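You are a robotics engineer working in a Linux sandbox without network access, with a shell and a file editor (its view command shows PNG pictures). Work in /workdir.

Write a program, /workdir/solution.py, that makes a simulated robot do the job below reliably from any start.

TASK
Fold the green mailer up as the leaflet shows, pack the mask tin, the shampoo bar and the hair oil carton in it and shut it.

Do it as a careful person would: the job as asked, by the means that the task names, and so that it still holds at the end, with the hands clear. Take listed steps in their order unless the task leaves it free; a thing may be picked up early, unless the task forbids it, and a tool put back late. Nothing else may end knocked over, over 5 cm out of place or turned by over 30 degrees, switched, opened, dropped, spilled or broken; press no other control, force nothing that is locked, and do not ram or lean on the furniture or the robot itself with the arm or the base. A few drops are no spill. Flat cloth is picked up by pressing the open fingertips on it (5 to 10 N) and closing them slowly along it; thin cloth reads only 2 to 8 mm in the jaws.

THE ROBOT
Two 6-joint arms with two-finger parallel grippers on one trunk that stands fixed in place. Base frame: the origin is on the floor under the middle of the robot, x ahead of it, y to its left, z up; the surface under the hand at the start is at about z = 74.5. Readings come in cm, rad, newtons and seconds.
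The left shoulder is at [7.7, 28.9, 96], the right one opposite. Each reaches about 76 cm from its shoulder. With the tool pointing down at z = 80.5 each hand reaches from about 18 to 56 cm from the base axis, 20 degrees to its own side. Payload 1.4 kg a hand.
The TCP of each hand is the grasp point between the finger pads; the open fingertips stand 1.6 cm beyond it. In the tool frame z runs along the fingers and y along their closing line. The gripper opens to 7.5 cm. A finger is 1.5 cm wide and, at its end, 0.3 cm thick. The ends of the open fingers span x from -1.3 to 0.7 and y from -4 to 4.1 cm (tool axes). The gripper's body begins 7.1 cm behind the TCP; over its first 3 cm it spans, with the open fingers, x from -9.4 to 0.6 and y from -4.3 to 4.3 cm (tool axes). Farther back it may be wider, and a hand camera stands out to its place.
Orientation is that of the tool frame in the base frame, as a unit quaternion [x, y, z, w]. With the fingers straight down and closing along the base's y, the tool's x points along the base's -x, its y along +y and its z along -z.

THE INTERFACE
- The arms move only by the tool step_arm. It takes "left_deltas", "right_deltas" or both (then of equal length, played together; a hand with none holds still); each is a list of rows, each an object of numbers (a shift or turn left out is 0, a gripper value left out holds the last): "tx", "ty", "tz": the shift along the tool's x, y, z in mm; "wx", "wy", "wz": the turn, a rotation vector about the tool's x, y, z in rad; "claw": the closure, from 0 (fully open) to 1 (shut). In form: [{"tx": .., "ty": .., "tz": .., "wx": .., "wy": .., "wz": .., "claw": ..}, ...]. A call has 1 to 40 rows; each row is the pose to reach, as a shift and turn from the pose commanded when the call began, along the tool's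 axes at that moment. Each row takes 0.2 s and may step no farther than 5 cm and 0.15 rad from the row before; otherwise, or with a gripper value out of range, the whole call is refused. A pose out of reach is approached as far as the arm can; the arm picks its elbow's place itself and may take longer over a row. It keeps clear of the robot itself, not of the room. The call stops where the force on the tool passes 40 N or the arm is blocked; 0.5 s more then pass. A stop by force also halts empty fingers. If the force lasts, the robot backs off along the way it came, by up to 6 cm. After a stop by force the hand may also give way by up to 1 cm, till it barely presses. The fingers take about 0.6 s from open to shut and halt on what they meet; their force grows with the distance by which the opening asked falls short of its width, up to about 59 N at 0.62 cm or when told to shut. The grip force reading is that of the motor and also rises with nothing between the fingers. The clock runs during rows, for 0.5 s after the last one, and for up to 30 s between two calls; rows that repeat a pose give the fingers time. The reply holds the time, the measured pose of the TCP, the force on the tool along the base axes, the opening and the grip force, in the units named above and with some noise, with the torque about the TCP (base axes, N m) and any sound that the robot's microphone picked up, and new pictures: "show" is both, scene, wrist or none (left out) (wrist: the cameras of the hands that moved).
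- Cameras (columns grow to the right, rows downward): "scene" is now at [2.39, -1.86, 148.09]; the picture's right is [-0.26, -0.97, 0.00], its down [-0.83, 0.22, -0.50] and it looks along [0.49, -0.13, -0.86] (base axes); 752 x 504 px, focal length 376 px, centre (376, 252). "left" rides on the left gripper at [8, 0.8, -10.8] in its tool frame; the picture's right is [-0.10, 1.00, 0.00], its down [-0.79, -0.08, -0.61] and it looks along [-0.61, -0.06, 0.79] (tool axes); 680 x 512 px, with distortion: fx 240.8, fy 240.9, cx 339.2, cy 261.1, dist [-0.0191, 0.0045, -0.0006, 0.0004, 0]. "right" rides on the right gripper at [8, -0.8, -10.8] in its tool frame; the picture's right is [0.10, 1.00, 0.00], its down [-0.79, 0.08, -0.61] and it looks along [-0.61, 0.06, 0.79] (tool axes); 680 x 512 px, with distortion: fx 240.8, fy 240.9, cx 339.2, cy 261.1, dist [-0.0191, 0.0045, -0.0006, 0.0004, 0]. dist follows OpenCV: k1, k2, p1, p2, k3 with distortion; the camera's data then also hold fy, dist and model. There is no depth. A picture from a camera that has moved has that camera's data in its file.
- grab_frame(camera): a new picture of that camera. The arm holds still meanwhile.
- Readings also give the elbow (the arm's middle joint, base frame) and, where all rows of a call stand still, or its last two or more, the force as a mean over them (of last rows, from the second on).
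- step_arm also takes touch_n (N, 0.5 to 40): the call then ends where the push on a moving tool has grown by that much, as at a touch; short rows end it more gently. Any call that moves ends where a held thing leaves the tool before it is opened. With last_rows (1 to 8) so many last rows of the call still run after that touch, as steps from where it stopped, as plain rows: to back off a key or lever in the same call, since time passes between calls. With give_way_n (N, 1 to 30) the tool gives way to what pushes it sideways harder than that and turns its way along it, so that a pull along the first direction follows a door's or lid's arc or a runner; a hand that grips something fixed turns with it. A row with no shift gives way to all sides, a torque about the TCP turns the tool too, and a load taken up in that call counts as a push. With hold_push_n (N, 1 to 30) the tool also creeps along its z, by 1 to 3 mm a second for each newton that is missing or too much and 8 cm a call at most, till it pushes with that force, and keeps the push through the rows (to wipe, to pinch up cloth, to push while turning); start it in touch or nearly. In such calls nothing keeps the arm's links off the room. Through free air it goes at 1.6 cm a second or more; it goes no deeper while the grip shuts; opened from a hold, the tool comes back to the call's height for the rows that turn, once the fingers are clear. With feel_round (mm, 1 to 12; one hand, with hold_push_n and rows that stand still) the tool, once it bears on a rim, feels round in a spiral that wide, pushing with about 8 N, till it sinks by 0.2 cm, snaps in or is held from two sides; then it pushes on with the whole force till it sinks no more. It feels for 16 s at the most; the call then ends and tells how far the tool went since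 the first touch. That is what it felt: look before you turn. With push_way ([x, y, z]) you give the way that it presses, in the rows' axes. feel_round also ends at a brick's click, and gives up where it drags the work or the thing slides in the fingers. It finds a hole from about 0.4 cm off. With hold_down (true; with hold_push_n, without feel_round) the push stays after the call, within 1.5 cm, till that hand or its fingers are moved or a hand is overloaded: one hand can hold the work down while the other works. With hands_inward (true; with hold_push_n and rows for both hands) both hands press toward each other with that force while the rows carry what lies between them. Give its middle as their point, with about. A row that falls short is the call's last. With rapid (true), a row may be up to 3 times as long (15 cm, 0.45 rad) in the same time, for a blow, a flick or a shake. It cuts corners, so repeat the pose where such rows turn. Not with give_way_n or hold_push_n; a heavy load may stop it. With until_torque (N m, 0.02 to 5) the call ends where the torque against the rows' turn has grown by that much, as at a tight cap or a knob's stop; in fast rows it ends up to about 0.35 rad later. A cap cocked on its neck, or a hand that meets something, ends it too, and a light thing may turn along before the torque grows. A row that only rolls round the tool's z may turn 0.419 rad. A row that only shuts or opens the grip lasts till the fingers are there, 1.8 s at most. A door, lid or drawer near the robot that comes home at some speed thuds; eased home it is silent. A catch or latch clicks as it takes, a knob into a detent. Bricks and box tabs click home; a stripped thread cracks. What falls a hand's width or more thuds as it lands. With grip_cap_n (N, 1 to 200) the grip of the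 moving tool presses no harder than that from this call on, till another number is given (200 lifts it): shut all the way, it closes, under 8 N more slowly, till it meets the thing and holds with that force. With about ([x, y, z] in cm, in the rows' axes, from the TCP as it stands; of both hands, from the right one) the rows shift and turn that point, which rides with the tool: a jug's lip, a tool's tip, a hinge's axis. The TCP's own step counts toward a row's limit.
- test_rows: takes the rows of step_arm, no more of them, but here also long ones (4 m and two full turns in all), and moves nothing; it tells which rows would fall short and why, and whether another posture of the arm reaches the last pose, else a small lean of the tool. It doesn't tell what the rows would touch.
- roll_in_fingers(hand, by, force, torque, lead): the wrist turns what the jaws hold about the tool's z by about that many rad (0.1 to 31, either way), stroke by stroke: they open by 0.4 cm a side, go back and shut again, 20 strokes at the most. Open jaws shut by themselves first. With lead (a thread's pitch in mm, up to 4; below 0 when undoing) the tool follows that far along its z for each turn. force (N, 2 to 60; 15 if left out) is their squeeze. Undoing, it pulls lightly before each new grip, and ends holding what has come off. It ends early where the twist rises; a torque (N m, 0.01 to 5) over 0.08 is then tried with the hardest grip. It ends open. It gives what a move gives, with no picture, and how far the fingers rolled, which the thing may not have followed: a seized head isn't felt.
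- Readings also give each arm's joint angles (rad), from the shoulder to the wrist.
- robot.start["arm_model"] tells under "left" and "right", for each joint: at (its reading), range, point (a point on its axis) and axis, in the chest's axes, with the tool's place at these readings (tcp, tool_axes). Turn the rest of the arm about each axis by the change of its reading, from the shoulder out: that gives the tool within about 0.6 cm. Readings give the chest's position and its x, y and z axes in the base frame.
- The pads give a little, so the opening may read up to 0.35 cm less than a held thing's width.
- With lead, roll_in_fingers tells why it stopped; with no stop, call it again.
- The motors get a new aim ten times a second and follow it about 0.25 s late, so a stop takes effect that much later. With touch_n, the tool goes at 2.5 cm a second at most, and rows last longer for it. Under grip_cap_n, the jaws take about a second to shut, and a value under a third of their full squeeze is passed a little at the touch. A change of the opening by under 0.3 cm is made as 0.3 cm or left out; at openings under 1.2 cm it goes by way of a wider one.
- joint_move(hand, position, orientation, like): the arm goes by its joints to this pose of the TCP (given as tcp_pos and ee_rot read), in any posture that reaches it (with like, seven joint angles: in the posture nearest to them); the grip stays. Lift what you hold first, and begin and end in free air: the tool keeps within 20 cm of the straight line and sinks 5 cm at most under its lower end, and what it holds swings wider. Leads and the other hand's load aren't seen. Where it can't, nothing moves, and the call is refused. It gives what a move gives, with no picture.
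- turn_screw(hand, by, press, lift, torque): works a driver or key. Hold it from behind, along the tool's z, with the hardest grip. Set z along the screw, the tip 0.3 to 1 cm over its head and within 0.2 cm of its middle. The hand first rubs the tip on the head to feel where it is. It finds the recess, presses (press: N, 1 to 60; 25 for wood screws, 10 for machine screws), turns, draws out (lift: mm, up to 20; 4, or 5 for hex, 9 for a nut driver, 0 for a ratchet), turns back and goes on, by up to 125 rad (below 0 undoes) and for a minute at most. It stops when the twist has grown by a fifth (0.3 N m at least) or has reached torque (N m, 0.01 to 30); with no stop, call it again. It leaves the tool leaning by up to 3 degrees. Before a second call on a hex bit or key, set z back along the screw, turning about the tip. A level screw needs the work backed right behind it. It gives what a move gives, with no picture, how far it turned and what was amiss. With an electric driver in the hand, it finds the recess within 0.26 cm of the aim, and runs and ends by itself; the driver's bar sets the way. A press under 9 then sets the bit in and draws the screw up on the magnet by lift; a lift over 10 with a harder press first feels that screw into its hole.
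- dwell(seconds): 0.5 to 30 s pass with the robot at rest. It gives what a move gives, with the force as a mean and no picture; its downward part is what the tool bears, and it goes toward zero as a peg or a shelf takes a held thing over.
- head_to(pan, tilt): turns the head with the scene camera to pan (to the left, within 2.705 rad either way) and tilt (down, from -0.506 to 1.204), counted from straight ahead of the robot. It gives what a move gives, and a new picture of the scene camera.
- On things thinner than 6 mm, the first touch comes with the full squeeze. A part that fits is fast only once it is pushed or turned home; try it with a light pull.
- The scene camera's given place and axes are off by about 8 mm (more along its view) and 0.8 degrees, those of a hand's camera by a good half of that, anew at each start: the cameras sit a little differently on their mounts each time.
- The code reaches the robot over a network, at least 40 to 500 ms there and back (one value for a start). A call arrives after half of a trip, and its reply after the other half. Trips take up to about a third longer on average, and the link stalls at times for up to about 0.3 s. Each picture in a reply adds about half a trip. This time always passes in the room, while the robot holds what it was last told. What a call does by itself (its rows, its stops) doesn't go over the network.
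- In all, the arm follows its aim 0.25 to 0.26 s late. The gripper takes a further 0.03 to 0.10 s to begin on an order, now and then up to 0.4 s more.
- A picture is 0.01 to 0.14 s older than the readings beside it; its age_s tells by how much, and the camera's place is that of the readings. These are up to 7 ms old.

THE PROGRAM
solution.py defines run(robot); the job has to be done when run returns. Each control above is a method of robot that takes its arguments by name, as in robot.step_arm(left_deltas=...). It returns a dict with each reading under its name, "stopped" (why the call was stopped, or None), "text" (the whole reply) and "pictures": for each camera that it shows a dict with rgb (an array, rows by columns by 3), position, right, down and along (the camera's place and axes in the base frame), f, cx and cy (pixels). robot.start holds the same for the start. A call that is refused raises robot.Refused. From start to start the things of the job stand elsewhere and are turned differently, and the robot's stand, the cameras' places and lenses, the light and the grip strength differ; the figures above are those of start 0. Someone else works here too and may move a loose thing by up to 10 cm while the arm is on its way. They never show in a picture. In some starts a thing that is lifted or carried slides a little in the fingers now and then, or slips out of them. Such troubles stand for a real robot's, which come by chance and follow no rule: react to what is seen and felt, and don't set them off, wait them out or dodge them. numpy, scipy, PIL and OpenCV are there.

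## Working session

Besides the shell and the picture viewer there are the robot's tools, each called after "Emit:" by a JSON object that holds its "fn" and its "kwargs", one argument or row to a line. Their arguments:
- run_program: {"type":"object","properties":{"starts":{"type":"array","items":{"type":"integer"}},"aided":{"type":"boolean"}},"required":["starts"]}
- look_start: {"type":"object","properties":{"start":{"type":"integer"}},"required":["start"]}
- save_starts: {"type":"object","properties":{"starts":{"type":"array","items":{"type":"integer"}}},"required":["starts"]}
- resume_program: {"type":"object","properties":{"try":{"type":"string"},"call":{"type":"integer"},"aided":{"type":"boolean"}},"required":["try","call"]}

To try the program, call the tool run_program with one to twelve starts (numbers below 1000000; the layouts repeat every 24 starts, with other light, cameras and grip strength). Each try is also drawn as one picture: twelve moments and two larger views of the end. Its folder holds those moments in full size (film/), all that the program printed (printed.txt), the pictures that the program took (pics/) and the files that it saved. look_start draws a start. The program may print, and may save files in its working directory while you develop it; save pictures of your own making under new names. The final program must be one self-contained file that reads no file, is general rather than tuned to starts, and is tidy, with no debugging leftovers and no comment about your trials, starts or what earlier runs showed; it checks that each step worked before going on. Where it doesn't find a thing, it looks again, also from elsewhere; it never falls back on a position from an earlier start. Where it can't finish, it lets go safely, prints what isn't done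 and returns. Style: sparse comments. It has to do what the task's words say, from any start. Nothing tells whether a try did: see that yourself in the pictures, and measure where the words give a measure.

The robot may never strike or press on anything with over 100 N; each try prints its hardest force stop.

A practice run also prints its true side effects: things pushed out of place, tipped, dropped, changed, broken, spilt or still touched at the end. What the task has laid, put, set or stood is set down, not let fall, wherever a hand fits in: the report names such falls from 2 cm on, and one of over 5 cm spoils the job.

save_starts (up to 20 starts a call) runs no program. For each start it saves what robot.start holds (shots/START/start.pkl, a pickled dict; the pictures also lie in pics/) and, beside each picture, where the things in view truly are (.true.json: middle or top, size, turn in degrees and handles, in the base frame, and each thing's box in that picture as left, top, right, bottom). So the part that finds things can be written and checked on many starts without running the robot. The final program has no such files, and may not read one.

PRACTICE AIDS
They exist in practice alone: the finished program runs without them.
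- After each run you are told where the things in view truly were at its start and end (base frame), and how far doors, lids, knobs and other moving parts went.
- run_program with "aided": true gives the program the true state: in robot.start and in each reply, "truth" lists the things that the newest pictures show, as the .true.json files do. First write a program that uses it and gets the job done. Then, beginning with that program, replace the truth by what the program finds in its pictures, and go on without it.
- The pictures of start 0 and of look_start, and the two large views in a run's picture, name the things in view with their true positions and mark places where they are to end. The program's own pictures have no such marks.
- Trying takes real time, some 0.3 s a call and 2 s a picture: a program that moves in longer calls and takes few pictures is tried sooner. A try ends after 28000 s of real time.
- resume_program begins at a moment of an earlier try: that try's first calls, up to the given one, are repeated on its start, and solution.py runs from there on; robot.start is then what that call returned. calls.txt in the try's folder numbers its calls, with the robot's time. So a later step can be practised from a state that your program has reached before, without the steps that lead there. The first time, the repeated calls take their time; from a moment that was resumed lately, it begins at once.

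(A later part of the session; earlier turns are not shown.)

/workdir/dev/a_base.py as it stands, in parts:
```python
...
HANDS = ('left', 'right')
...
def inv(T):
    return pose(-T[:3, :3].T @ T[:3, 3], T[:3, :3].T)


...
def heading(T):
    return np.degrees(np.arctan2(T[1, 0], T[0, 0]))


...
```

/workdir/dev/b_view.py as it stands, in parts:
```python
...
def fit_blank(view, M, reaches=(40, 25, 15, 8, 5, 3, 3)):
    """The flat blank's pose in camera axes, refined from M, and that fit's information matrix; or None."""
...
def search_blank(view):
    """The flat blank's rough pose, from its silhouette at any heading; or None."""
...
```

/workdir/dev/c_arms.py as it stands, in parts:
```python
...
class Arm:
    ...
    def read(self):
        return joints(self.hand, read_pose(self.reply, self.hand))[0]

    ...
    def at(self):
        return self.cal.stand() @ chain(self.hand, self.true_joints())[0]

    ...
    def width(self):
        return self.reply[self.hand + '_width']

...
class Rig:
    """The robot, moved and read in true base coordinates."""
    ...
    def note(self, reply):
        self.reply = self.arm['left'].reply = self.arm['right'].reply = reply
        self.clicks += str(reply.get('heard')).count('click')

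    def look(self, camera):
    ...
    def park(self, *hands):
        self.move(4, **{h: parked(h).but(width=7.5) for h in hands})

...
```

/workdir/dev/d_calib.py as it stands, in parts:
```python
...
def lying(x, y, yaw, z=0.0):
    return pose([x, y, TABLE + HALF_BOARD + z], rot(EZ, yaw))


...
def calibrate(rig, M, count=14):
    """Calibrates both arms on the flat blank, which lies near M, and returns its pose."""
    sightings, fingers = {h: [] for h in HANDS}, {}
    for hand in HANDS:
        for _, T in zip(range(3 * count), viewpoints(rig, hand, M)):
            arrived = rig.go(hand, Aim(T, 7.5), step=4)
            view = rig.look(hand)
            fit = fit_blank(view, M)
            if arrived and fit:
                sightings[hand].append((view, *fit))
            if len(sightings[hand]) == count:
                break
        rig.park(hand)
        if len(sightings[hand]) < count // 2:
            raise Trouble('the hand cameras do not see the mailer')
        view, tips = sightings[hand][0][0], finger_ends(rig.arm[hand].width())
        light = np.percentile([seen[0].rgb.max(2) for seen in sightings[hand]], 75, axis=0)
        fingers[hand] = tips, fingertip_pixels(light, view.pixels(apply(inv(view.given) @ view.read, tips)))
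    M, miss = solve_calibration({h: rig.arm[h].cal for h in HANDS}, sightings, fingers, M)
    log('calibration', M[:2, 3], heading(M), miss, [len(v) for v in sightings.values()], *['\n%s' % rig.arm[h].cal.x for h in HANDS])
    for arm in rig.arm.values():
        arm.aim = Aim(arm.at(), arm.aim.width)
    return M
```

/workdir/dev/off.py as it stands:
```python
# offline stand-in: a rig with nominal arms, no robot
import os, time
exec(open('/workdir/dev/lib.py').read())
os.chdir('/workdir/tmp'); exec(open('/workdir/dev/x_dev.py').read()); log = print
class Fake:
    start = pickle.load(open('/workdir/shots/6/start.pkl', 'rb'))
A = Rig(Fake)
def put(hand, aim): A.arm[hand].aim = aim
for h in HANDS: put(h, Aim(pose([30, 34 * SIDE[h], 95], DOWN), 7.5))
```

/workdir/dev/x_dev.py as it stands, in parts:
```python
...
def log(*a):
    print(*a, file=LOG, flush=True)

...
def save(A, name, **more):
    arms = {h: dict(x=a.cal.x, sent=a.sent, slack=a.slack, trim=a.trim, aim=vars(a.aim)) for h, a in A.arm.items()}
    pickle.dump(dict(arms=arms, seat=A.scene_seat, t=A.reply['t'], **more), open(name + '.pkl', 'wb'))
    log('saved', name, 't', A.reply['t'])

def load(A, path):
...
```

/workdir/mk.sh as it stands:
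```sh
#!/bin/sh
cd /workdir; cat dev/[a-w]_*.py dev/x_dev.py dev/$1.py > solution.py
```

View /workdir/start0/pics/000_scene.png

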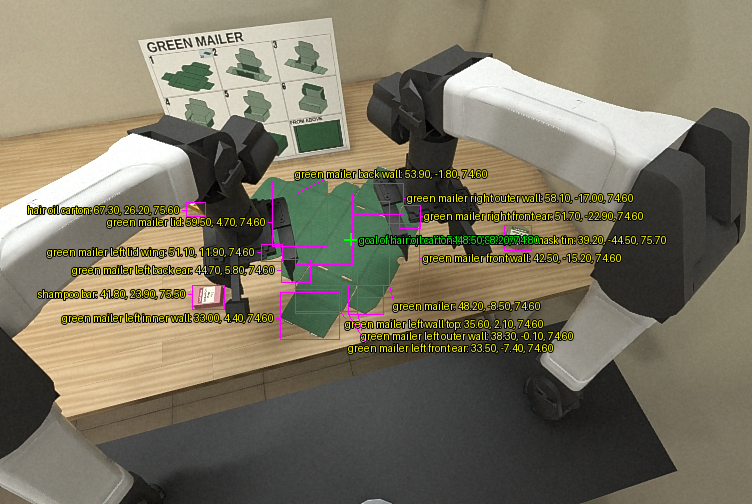

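```bash
cd /workdir; python3 -c "
import json,glob
for s in range(24):
    d={}
    for f in glob.glob(f'shots/{s}/pics/*.true.json'):
        j=json.load(open(f))
        for t in (j if isinstance(j,list) else j['things']): d[t['name']]=t
    print(s, *['%s (%.0f,%.0f,%.0f)'%(n[:4],*d[n]['centre'][:2],d[n]['yaw']) if n in d else n[:4]+' ?' for n in ('green mailer','mask tin','shampoo bar','hair oil carton')], [k for k in d if 'green' not in k and k not in ('mask tin','shampoo bar','hair oil carton')])
"; cat tmp/top2.py; ls runs; head -c 1500 runs/020_start13/calls.txt; ls runs/020_start13/pics | head -8
```

```text
0 gree (48,-8,-40) mask (39,-44,-125) sham (42,24,-8) hair (67,26,138) []
1 gree (47,3,42) mask (47,-21,101) sham (33,40,-21) hair (55,26,-73) []
2 gree (41,1,-97) mask (43,-31,51) sham (55,24,-137) hair (68,26,74) []
3 gree (42,6,-83) mask (48,-31,18) sham (56,26,-172) hair (41,36,131) []
4 gree (43,-0,-104) mask (45,-34,-46) sham (49,30,-90) hair (62,18,-42) []
5 gree (50,-1,62) mask (37,-29,46) sham (55,29,-99) hair (40,31,40) []
6 gree (44,-8,-1) mask (53,-30,-41) sham (35,28,-108) hair (59,25,-104) []
7 gree (50,-4,113) mask (42,-31,-110) sham (62,19,-100) hair (34,22,160) []
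8 gree (54,-7,72) mask (47,-46,126) sham (56,29,-74) hair (48,19,-76) []
9 gree (49,-10,-141) mask (34,-40,163) sham (44,18,42) hair (48,28,104) []
10 gree (49,3,-45) mask (46,-25,92) sham (46,30,6) hair (38,32,8) []
11 gree (47,-21,-40) mask (59,-45,49) sham (32,24,74) hair (61,16,-109) []
12 gree (40,-7,-137) mask (38,-36,110) sham (30,17,12) hair (43,28,-85) []
13 gree (39,-7,-90) mask (38,-43,57) sham (56,18,-15) hair (60,11,95) []
14 gree (36,-9,-83) mask (54,-31,-11) sham (38,22,-149) hair (47,17,153) []
15 gree (48,4,-62) mask (47,-21,-39) sham (49,32,123) hair (69,34,67) []
16 gree (36,-7,-26) mask (26,-23,-88) sham (36,32,129) hair (53,37,-48) []
17 gree (36,5,-114) mask (34,-28,-47) sham (44,34,55) hair (31,34,-137) []
18 gree (37,1,-93) mask (44,-33,-174) sham (27,31,-121) hair (57,24,123) []
19 gree (46,-1,-76) mask (65,-28,84) sham (36,26,105) hair (76,15,178) []
20 gree (45,-9,-178) mask (46,-49,-178) sham (53,22,30) hair (36,29,93) []
21 gree (39,7,-94) mask (52,-26,-134) sham (52,30,41) hair (58,24,82) []
22 gree (46,-5,-76) mask (59,-43,-19) sham (42,27,74) hair (54,18,-41) []
23 gree (45,4,-54) mask (31,-29,175) sham (41,36,9) hair (49,37,-15) []
exec(open('/workdir/dev/off.py').read())
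tiles=[]
for n in (0,1,7,9,14,15,17,19,21,22):
    st=pickle.load(open(f'/workdir/shots/{n}/start.pkl','rb'))
    v=View(st['pictures']['scene'])
    M=search_blank(v)
    ys,xs=np.meshgrid(np.arange(75,-75,-0.5),np.arange(105,10,-0.5))
    im=v.sample(cv2.GaussianBlur(v.rgb,(0,0),1),np.stack([xs,ys,np.full_like(xs,TABLE)],-1)).astype(np.float32)+4
    L=np.log(im)
    a=L[...,0]-L[...,1]; b=L[...,1]-L[...,2]
    P,N=blank_outline()
    ring=v.sample(v.rgb,apply(M,P+1.5*N)[None])[0].astype(float)+4
    ring=ring[ring[:,0]>1.08*ring[:,1]]
    w=np.median(np.log(ring),0); wa,wb=w[0]-w[1],w[1]-w[2]
    sat=(a+b)/(wa+wb)
    print(n,np.exp(w).round(),round(wa,2),round(wb,2))
    tiles.append(np.vstack([im.clip(0,255).astype(np.uint8)[...,::-1],cv2.applyColorMap((sat*128).clip(0,255).astype(np.uint8),cv2.COLORMAP_JET)]))
cv2.imwrite('/workdir/tmp/m.png',np.vstack([np.hstack(tiles[i:i+5]) for i in range(0,10,5)]))
003_start1
004_start1
005_start1
006_start2
007_start13
008_start13
009_start13
010_start13
011_start13
012_start13
013_start13
014_start13
014_start2
015_start13
016_start13
017_start13
018_start13
019_start13
020_start13
021_start6
022_start6
023_start6
024_start6
025_start6
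026_start6
027_start6
028_start6
029_start6
030_start6
031_start6
032_start6
033_start6
034_start6
035_start6
036_start6
037_start6
038_start6
039_start6
040_start6
041_start6
042_start6
043_start6
044_start6
045_start6
046_start6
047_start6
048_start6
049_start6
050_start6
051_start6
052_start6
053_start6
054_start6
055_start6
056_start13
1 1.4 s head_to
2 3.7 s step_arm
3 4.0 s grab_frame
4 8.3 s step_arm
5 8.5 s grab_frame
6 14.2 s step_arm
7 14.5 s grab_frame
8 18.9 s step_arm
9 19.1 s grab_frame
10 22.9 s step_arm
11 23.1 s grab_frame
12 28.1 s step_arm
13 28.3 s grab_frame
14 32.1 s step_arm
15 32.3 s grab_frame
16 36.3 s step_arm
17 36.5 s grab_frame
18 39.3 s step_arm
19 39.5 s grab_frame
20 43.8 s step_arm
21 44.1 s grab_frame
22 47.3 s step_arm
23 47.5 s grab_frame
24 50.8 s step_arm
25 51.0 s grab_frame
26 54.9 s step_arm
27 55.2 s grab_frame
28 59.6 s step_arm
29 59.9 s grab_frame
30 62.9 s step_arm
31 63.1 s grab_frame
32 67.2 s step_arm
33 67.4 s grab_frame
34 70.2 s step_arm
35 70.5 s grab_frame
36 73.5 s step_arm
37 73.7 s grab_frame
38 77.0 s step_arm
39 77.2 s grab_frame
40 82.2 s step_arm
41 82.4 s grab_frame
42 86.6 s step_arm
43 86.8 s grab_frame
44 90.1 s step_arm
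45 90.4 s grab_frame
46 93.2 s step_arm
47 93.5 s grab_frame
48 95.9 s step_arm
49 96.1 s grab_frame
50 99.9 s step_arm
51 100.1 s grab_frame
52 103.6 s step_arm
53 103.8 s grab_frame
54 108.7 s step_arm
55 108.9 s grab_frame
56 113.9 s step_arm
57 114.1 s grab_frame
58 117.0 s step_arm
59 117.3 s grab_frame
60 120.0 s step_arm
61 120.3 s grab_frame
62 122.9 s step_arm
63 123.2 s grab_frame
64 125.7 s step_arm
65 125.9 s grab_frame
66 129.4 s step_arm
67 129.7 s grab_frame
68 133.5 s step_arm
69 136.2 s step_arm
70 136.5 s grab_frame
71 139.6 s step_arm
72 139.8 s grab_frame
73 144.1 s step_arm
74 144.3 s grab_frame
75 148.1 s st000_left.json
000_left.png
000_right.json
000_right.png
000_scene.json
000_scene.png
001_scene.json
001_scene.png
```

```bash
cd /workdir; sed -n '/^def run/,$p' runs/021_start6/solution.py | head -30; echo ------; sed -n '/^def run/,$p' runs/033_start6/solution.py; echo -----; sed -n '/^def fold_back_wall/,/^def pinching/p' runs/033_start6/solution.py; echo ----; cat runs/033_start6/log.txt | cut -c1-200 | tail -22; echo ----;  sed -n '/^def run/,$p' runs/032_start6/solution.py; cat runs/032_start6/log.txt | cut -c1-200 | tail -22
```

```text
def run(robot):
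    A = Rig(robot)
    A.note(A.robot.head_to(pan=0, tilt=1.05))
    A.park(*HANDS)
    sv = A.look('scene')
    M = search_blank(sv); Cs = fit_blank(sv, M, (8, 5, 3, 3))[0]
    t = time.process_time()
    M = calibrate(A, M)
    A.scene_seat = inv(sv.given) @ M @ inv(Cs)
    log('cpu', time.process_time() - t)
    truth(A)
    save(A, 'cal', M=M)
------
def run(robot):
    A = Rig(robot)
    d = load(A, '032_start6/back'); G = d['G']
    box = true_box(A, G)
    A.travel('left', parked('left'), box.cloud())
    stand_front_wall(A, box)
    box = true_box(A, G, box, 'stood')
    for k in range(3):
        goal = lying(44, 0, -90)
        if gap(box.M, goal)[0] < 1 and gap(box.M, goal)[1] < 3: break
        box = true_box(A, G, shift_mailer(A, box, goal), 'shifted')
    save(A, 'Y', G=G, M=box.M, angle=box.angle)
-----
def fold_back_wall(rig, M, front, top=136):
    """Tips the blank by its front wall to get a hand under the lid, then holds the base and folds the back wall over."""
    near, holder, hand = crosswise(M)
    wall, lever_ = Swing((0, 5.65, 0), EY), Swing((0, -5.65, 0) - 2.5 * near, -EY)

    def wedge(tip, tilt=60, push=(0, 0, 0)):
        return leaning(M, tip, EY, tilt, near, push=push)

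    def presser(angle, behind=-0.3, push=(0, 0, 0)):
        return leaning(M, lever_.at(angle, 4.8, behind), -EY, 10, near, push=push)
    rig.move(**{hand: [wedge((0, 20, 10), 45), wedge((0, 30.5, 6)), wedge((0, 30.5, 1))], holder: presser(front + 25, -3)})
    rig.go(holder, presser(front + 10), *[presser(a, push=(0, 0, -2)) for a in np.linspace(front, 0, 4)], presser(0, push=(0, 0, -8)), step=1)
    truth(rig, 'tipped')
    rig.go(hand, wedge((0, 17, 1)), step=1.5)
    rig.go(holder, presser(0), presser(front / 2), presser(front + 15), presser(front + 25, -3), step=1.2)
    truth(rig, 'resting')
    hold = leaning(M, (0, -1.5, 0.3), -EY, 52, near)
    rig.go(holder, hold.but(T=shifted(hold.T, 4 * EZ)))
    rig.go(holder, hold, hold.but(push=M[:3, :3] @ (0, 3, -18)), step=0.8)
    truth(rig, 'held')

    def finger(a, force):
        return wedge(wall.at(a, 5.2, 0.45), np.interp(a, [60, 120], [60, 35]), force * wall.normal(a))
    rig.go(hand, wedge((0, 11.5, 1)), *[finger(a, 1.5 + a / 30) for a in np.linspace(30, top, 9)], step=1)
    rig.note(rig.robot.dwell(seconds=8))
    report(rig, hand, 'back', M); truth(rig, 'over')
    rig.go(hand, *[finger(a, max(0, (a - 75) / 11)) for a in np.linspace(top, 62, 6)], wedge((0, 16, 5), 55), wedge((0, 24, 10), 45), step=1.5)
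    lift_off(rig, holder)


def pinching(box, x, slant, camera, width=0.0, push=(0, 0, 0), radius=2.0):
----
     (44.0, -8.5, 74.6, -1.0, 0) BW=77 FW=30 LBE=-1 TF=1 lid=1
pinched r t 208.4 aim [-3.   -7.1   2.16] err [-0.24  0.2  -0.08] rot [0.7 0.6 0.2] F [ 0.  -0.4 -4.2] w 0.23 52.7  
    pinched (44.1, -8.4, 74.6, -1.0, 0) BW=74 FW=55 LBE=-1 lid=1
rolled r t 219.8 aim [-3.   -5.02  2.52] err [-0.19  0.06 -0.02] rot [ 0.9  0.9 -0.2] F [ 0.1 -0.3 -6.8] w 0.23 52.5  
    rolled BW=74 FW=103 LBE=-1 lid=1
    stood (44.1, -8.5, 74.6, -2.0, 0) BW=73 FW=59 LBE=-1 lid=1
shift (10, np.float64(0.1658967925851913), 'right', (np.int64(-3), 0, -1))
    shifted (43.9, -3.4, 74.6, -69.0, 0) FW=58 LBE=-1
shift (13, np.float64(0.7934009897757965), 'right', (np.int64(-3), 0, 1))
    shifted (44.0, -1.3, 74.6, -93.0, 0) RBE=-1
saved Y t 269.7
----
def run(robot):
    A = Rig(robot)
    M = load(A, '021_start6/cal')['M']
    G = M @ inv(lying(44.0, -8.5, -0.7))
    start_front_wall(A, M)
    raise_front_wall(A, M)
    d = truth(A, 'half')
    fold_back_wall(A, M, d['FW'])
    d = truth(A, 'back done'); save(A, 'back', M=M, G=G)
    fold_front_wall(A, G @ true_pose(A), d['FW'])
    truth(A, 'front done')
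    save(A, 'walls', M=M, G=G)
flick r t 134.6 aim [  3.   -10.67   3.38] err [-0.82  8.27  1.07] rot [13.7  0.1  2.6] F [1.1 0.3 2.5] w 1.48 0.0  
raise r t 144.9 aim [ 3.   -5.97  4.99] err [-0.12 -0.15 -0.34] rot [-0.4  0.4  0. ] F [0.3 4.7 0.5] w 2.62 1.3  
    half (44.0, -8.5, 74.6, 0.0, 0) FW=40
    tipped (44.0, -8.9, 76.8, -1.0, 22) FW=21
    resting (44.0, -8.8, 76.5, -1.0, 18) FW=30
    held (44.0, -8.5, 74.6, -1.0, 0) BW=21 FW=21 LOW=1 ROW=1 TF=1 lid=11
back l t 186.9 aim [0.   2.22 3.94] err [-0.17 -0.5  -0.04] rot [-0.5  0.  -0.8] F [ 0.4 -3.3 -3.8] w 0.0 40.8  
    over BW=136 FW=21 LBE=-2 RBE=-2 lid=1
    back done BW=77 FW=30 LBE=-1 TF=1 lid=1
saved back t 195.6
```

```bash
cd /workdir; for r in 034 040 046 047 051 052; do echo "---- $r"; sed -n '/^def run/,$p' runs/${r}_start6/solution.py; done; cat runs/034_start6/log.txt | cut -c1-200 | tail -22
```

```text
---- 034
def run(robot):
    A = Rig(robot)
    d = load(A, '033_start6/Y'); G = d['G']
    box = Mailer(d['M'], d['angle'])
    for s in (-1, 1):
        box = hold_front_wall(A, box, -s)
        report(A, end_hand(-s), 'hold', box.M)
        for kind in ('back ear', 'front ear'):
            box = fold_ear(A, box, (kind, s))
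            truth(A, kind, end_hand(s))
        A.travel(end_hand(s), parked(end_hand(s)), box.cloud())
        box = release_front_wall(A, box, -s, 64)
        A.travel(end_hand(-s), parked(end_hand(-s)), box.cloud())
        box = true_box(A, G, box, 'ears')
    save(A, 'ears', G=G, M=box.M, angle=box.angle)
---- 040
def run(robot):
    A = Rig(robot)
    d = load(A, '034_start6/ears'); G = d['G']
    box = Mailer(d['M'], d['angle']).folded({'back': 60, 'front': 59})
    box = clamp_walls(A, box, -1)
    save(A, 'clamped', G=G, M=box.M, angle=box.angle)
    roll_side(A, box, -1)
    save(A, 'rolled', G=G, M=box.M, angle=box.angle)
---- 046
def run(robot):
    A = Rig(robot)
    d = load(A, '042_start6/clamped'); G = d['G']
    box = Mailer(d['M'], d['angle'])
    roll_side(A, box, -1)
    log(lock_side(A, box, -1))
    box = true_box(A, G, box, 'locked', 'left')
    A.go('left', on_side(box, -1, 2.2), on_side(box, -1), step=0.7)
    A.go('right', on_side(box, 1, 3), on_side(box, 1, 3, 9), step=1.2)
    box = true_box(A, G, box, 'swap')
    roll_side(A, box, 1)
    log(lock_side(A, box, 1))
    box = true_box(A, G, box, 'locked', 'right')
    A.move(1.2, **{end_hand(s): [on_side(box, s, 2.4), on_side(box, s, 2.4, 9)] for s in (1, -1)})
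    A.park(*HANDS)
    box = true_box(A, G, box, 'done')
    log(box.angle)
    save(A, 'tray', G=G, M=box.M, angle=box.angle)
---- 047
def run(robot):
    import time
    A = Rig(robot)
    d = load(A, '046_start6/tray'); G = d['G']
    box = Mailer(d['M'], d['angle'])
    things = new_things()
    true_things(A, G, things)
    for th in things:
        pts = np.vstack([box.cloud([n for n in PANELS if n != 'base'])] + [o.cloud() for o in things if o is not th])
        t0 = time.time()
        if th is things[2]:
            spread_things(A, 'left', box, th, pts); A.travel('left', parked('left'), pts)
            true_things(A, G, things[:2]); box = true_box(A, G, box)
            pts = np.vstack([box.cloud([n for n in PANELS if n != 'base'])])
        plan = choose_grip(A, th, [box.M @ th.slot], pts)
        if not plan:
            stage = [lying(42, 28, a, -0.15) for a in (0, 30, -30)]
            plan = choose_grip(A, th, stage, pts, (0, 35, -35))
            log('stage', plan[0], time.time() - t0)
            carry(A, th, *plan, pts, 4)
            true_things(A, G, [th])
            plan = choose_grip(A, th, [box.M @ th.slot], pts)
        log(th.name, plan[0], np.degrees(np.arccos(-plan[1][2, 2])), time.time() - t0)
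        carry(A, th, *plan, pts, 8)
        A.travel(plan[0], parked(plan[0]), pts)
        true_things(A, G, [th])
        box = true_box(A, G, box)
    save(A, 'packed', G=G, M=box.M, angle=box.angle)
---- 051
def run(robot):
    A = Rig(robot)
    d = load(A, '047_start6/packed'); G = d['G']
    box = Mailer(d['M'], d['angle'])
    for s in (1, -1):
        box = hold_front_wall(A, box, -s, 88, 10)
        box = true_box(A, G, box)
        box = fold_wing(A, box, s)
        box = true_box(A, G, box)
        A.travel(end_hand(s), parked(end_hand(s)), box.cloud())
        box = release_front_wall(A, box, -s, 88)
        box = true_box(A, G, box)
    A.travel('right', parked('right'), box.cloud())
    save(A, 'wings', G=G, M=box.M, angle=box.angle)
---- 052
def run(robot):
    A = Rig(robot)
    d = load(A, '051_start6/wings'); G = d['G']
    box = Mailer(d['M'], d['angle'])
    box = hold_front_wall(A, box, -1, 88, 10)
    box = true_box(A, G, box)
    box = fold_tuck(A, box)
    box = true_box(A, G, box)
    A.travel('right', parked('right'), box.cloud())
    box = release_front_wall(A, box, -1, 88)
    box = true_box(A, G, box)
    A.travel('left', parked('left'), box.cloud())
    box = true_box(A, G, box)
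    save(A, 'tuck', G=G, M=box.M, angle=box.angle)
hold r t 287.3 aim [ 5.   -5.79  2.  ] err [ 0.18  0.21 -0.03] rot [ 0.5  0.2 -0. ] F [ 0.5 -0.8 -8.8] w 0.23 52.7  
ear l t 308.5 aim [-5.91  4.07  3.76] err [-0.11  1.03  0.75] rot [1.9 0.  0.9] F [ 1.2  1.2 -0.3] w 0.0 40.2  
    over (44.1, -1.2, 74.6, -93.0, 0) BW=60 FW=86 LBE=142
    back ear BW=60 FW=86 LBE=83
ear l t 332.1 aim [-5.94 -3.24  3.33] err [ 0.32 -1.22 -0.21] rot [-2.6 -0.6 -0.4] F [ 0.3 -1.3  0.1] w 0.0 41.0  
    over BW=60 FW=85 LBE=83 LFE=167 RBE=-1
    front ear BW=60 FW=86 LBE=83 LFE=98 RBE=-1
    ears (44.0, -1.2, 74.6, -93.0, 0) LBE=83 LFE=98 RBE=-1
hold l t 370.7 aim [-5.   -5.79  2.  ] err [ 0.12 -0.14 -0.21] rot [ 0.2 -0.3 -0.5] F [-1.  -0.1 -7.6] w 0.23 53.0  
ear r t 391.1 aim [5.91 4.07 3.76] err [-0.05  1.    0.69] rot [ 2.1  0.3 -0.8] F [-0.3  0.6 -0.3] w 0.0 40.1  
    over (43.9, -1.2, 74.6, -93.0, 0) BW=59 FW=86 LBE=83 LFE=98 RBE=146
    back ear FW=86 LBE=83 LFE=98 RBE=86
ear r t 412.7 aim [ 5.94 -3.24  3.33] err [-0.36 -1.47 -0.43] rot [-3.1  0.5  0.9] F [-0.  -1.   0.7] w 0.0 40.0  
    over BW=59 FW=86 LBE=83 LFE=98 RBE=86 RFE=168
    front ear BW=59 FW=86 LBE=83 LFE=98 RBE=86 RFE=99
    ears (43.8, -1.2, 74.6, -93.0, 0) LBE=83 LFE=98 RBE=86 RFE=99
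saved ears t 436.4
```

```bash
cd /workdir; python3 - <<'E'
import re
p='dev/x_dev.py'; s=open(p).read()
s+='''

NREC = [0]
def record(A, tag, cams=('scene', 'left', 'right'), **more):
    views, T = {}, {}
    grab = A.robot.grab_frame
    class Spy:
        def grab_frame(self, camera):
            r = grab(camera=camera)
            T.update({t['name']: t for t in r.get('truth') or []})
            return r
    robot, A.robot = A.robot, Spy()
    for c in cams:
        v = A.look(c)
        views[c] = dict(T=v.T, f=v.f, c=v.c, dist=v.dist, png=cv2.imencode('.png', v.rgb)[1])
    A.robot = robot
    NREC[0] += 1
    pickle.dump(dict(views=views, truth=T, arms={h: (a.at(), a.width()) for h, a in A.arm.items()}, tag=tag, **more), open(f'rec_{NREC[0]:03d}.pkl', 'wb'))
    return T
'''
open(p,'w').write(s)
p='dev/d_calib.py'; s=open(p).read()
s=s.replace("    log('calibration', M[:2, 3], heading(M), miss, [len(v) for v in sightings.values()], *['\\n%s' % rig.arm[h].cal.x for h in HANDS])\n","    log('calibration', M[:2, 3], heading(M), miss, [len(v) for v in sightings.values()])\n")
open(p,'w').write(s)
E
cat > dev/e1.py <<'E'


def run(robot):
    import time
    A = Rig(robot)
    A.note(A.robot.head_to(pan=0, tilt=1.05))
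    A.park(*HANDS)
    sv = A.look('scene')
    M = search_blank(sv); Cs = fit_blank(sv, M, (8, 5, 3, 3))[0]
    t = time.process_time()
    M = calibrate(A, M)
    A.scene_seat = inv(sv.given) @ M @ inv(Cs)
    T = record(A, 'survey', M=M)
    m = T['green mailer']
    G = M @ inv(lying(*m['centre'][:2], m['yaw']))
    log('cpu', time.process_time() - t, M[:2, 3] - m['centre'][:2], heading(G))
    save(A, 'cal', M=M, G=G)
E
./mk.sh e1
```

```text
(no output)
```

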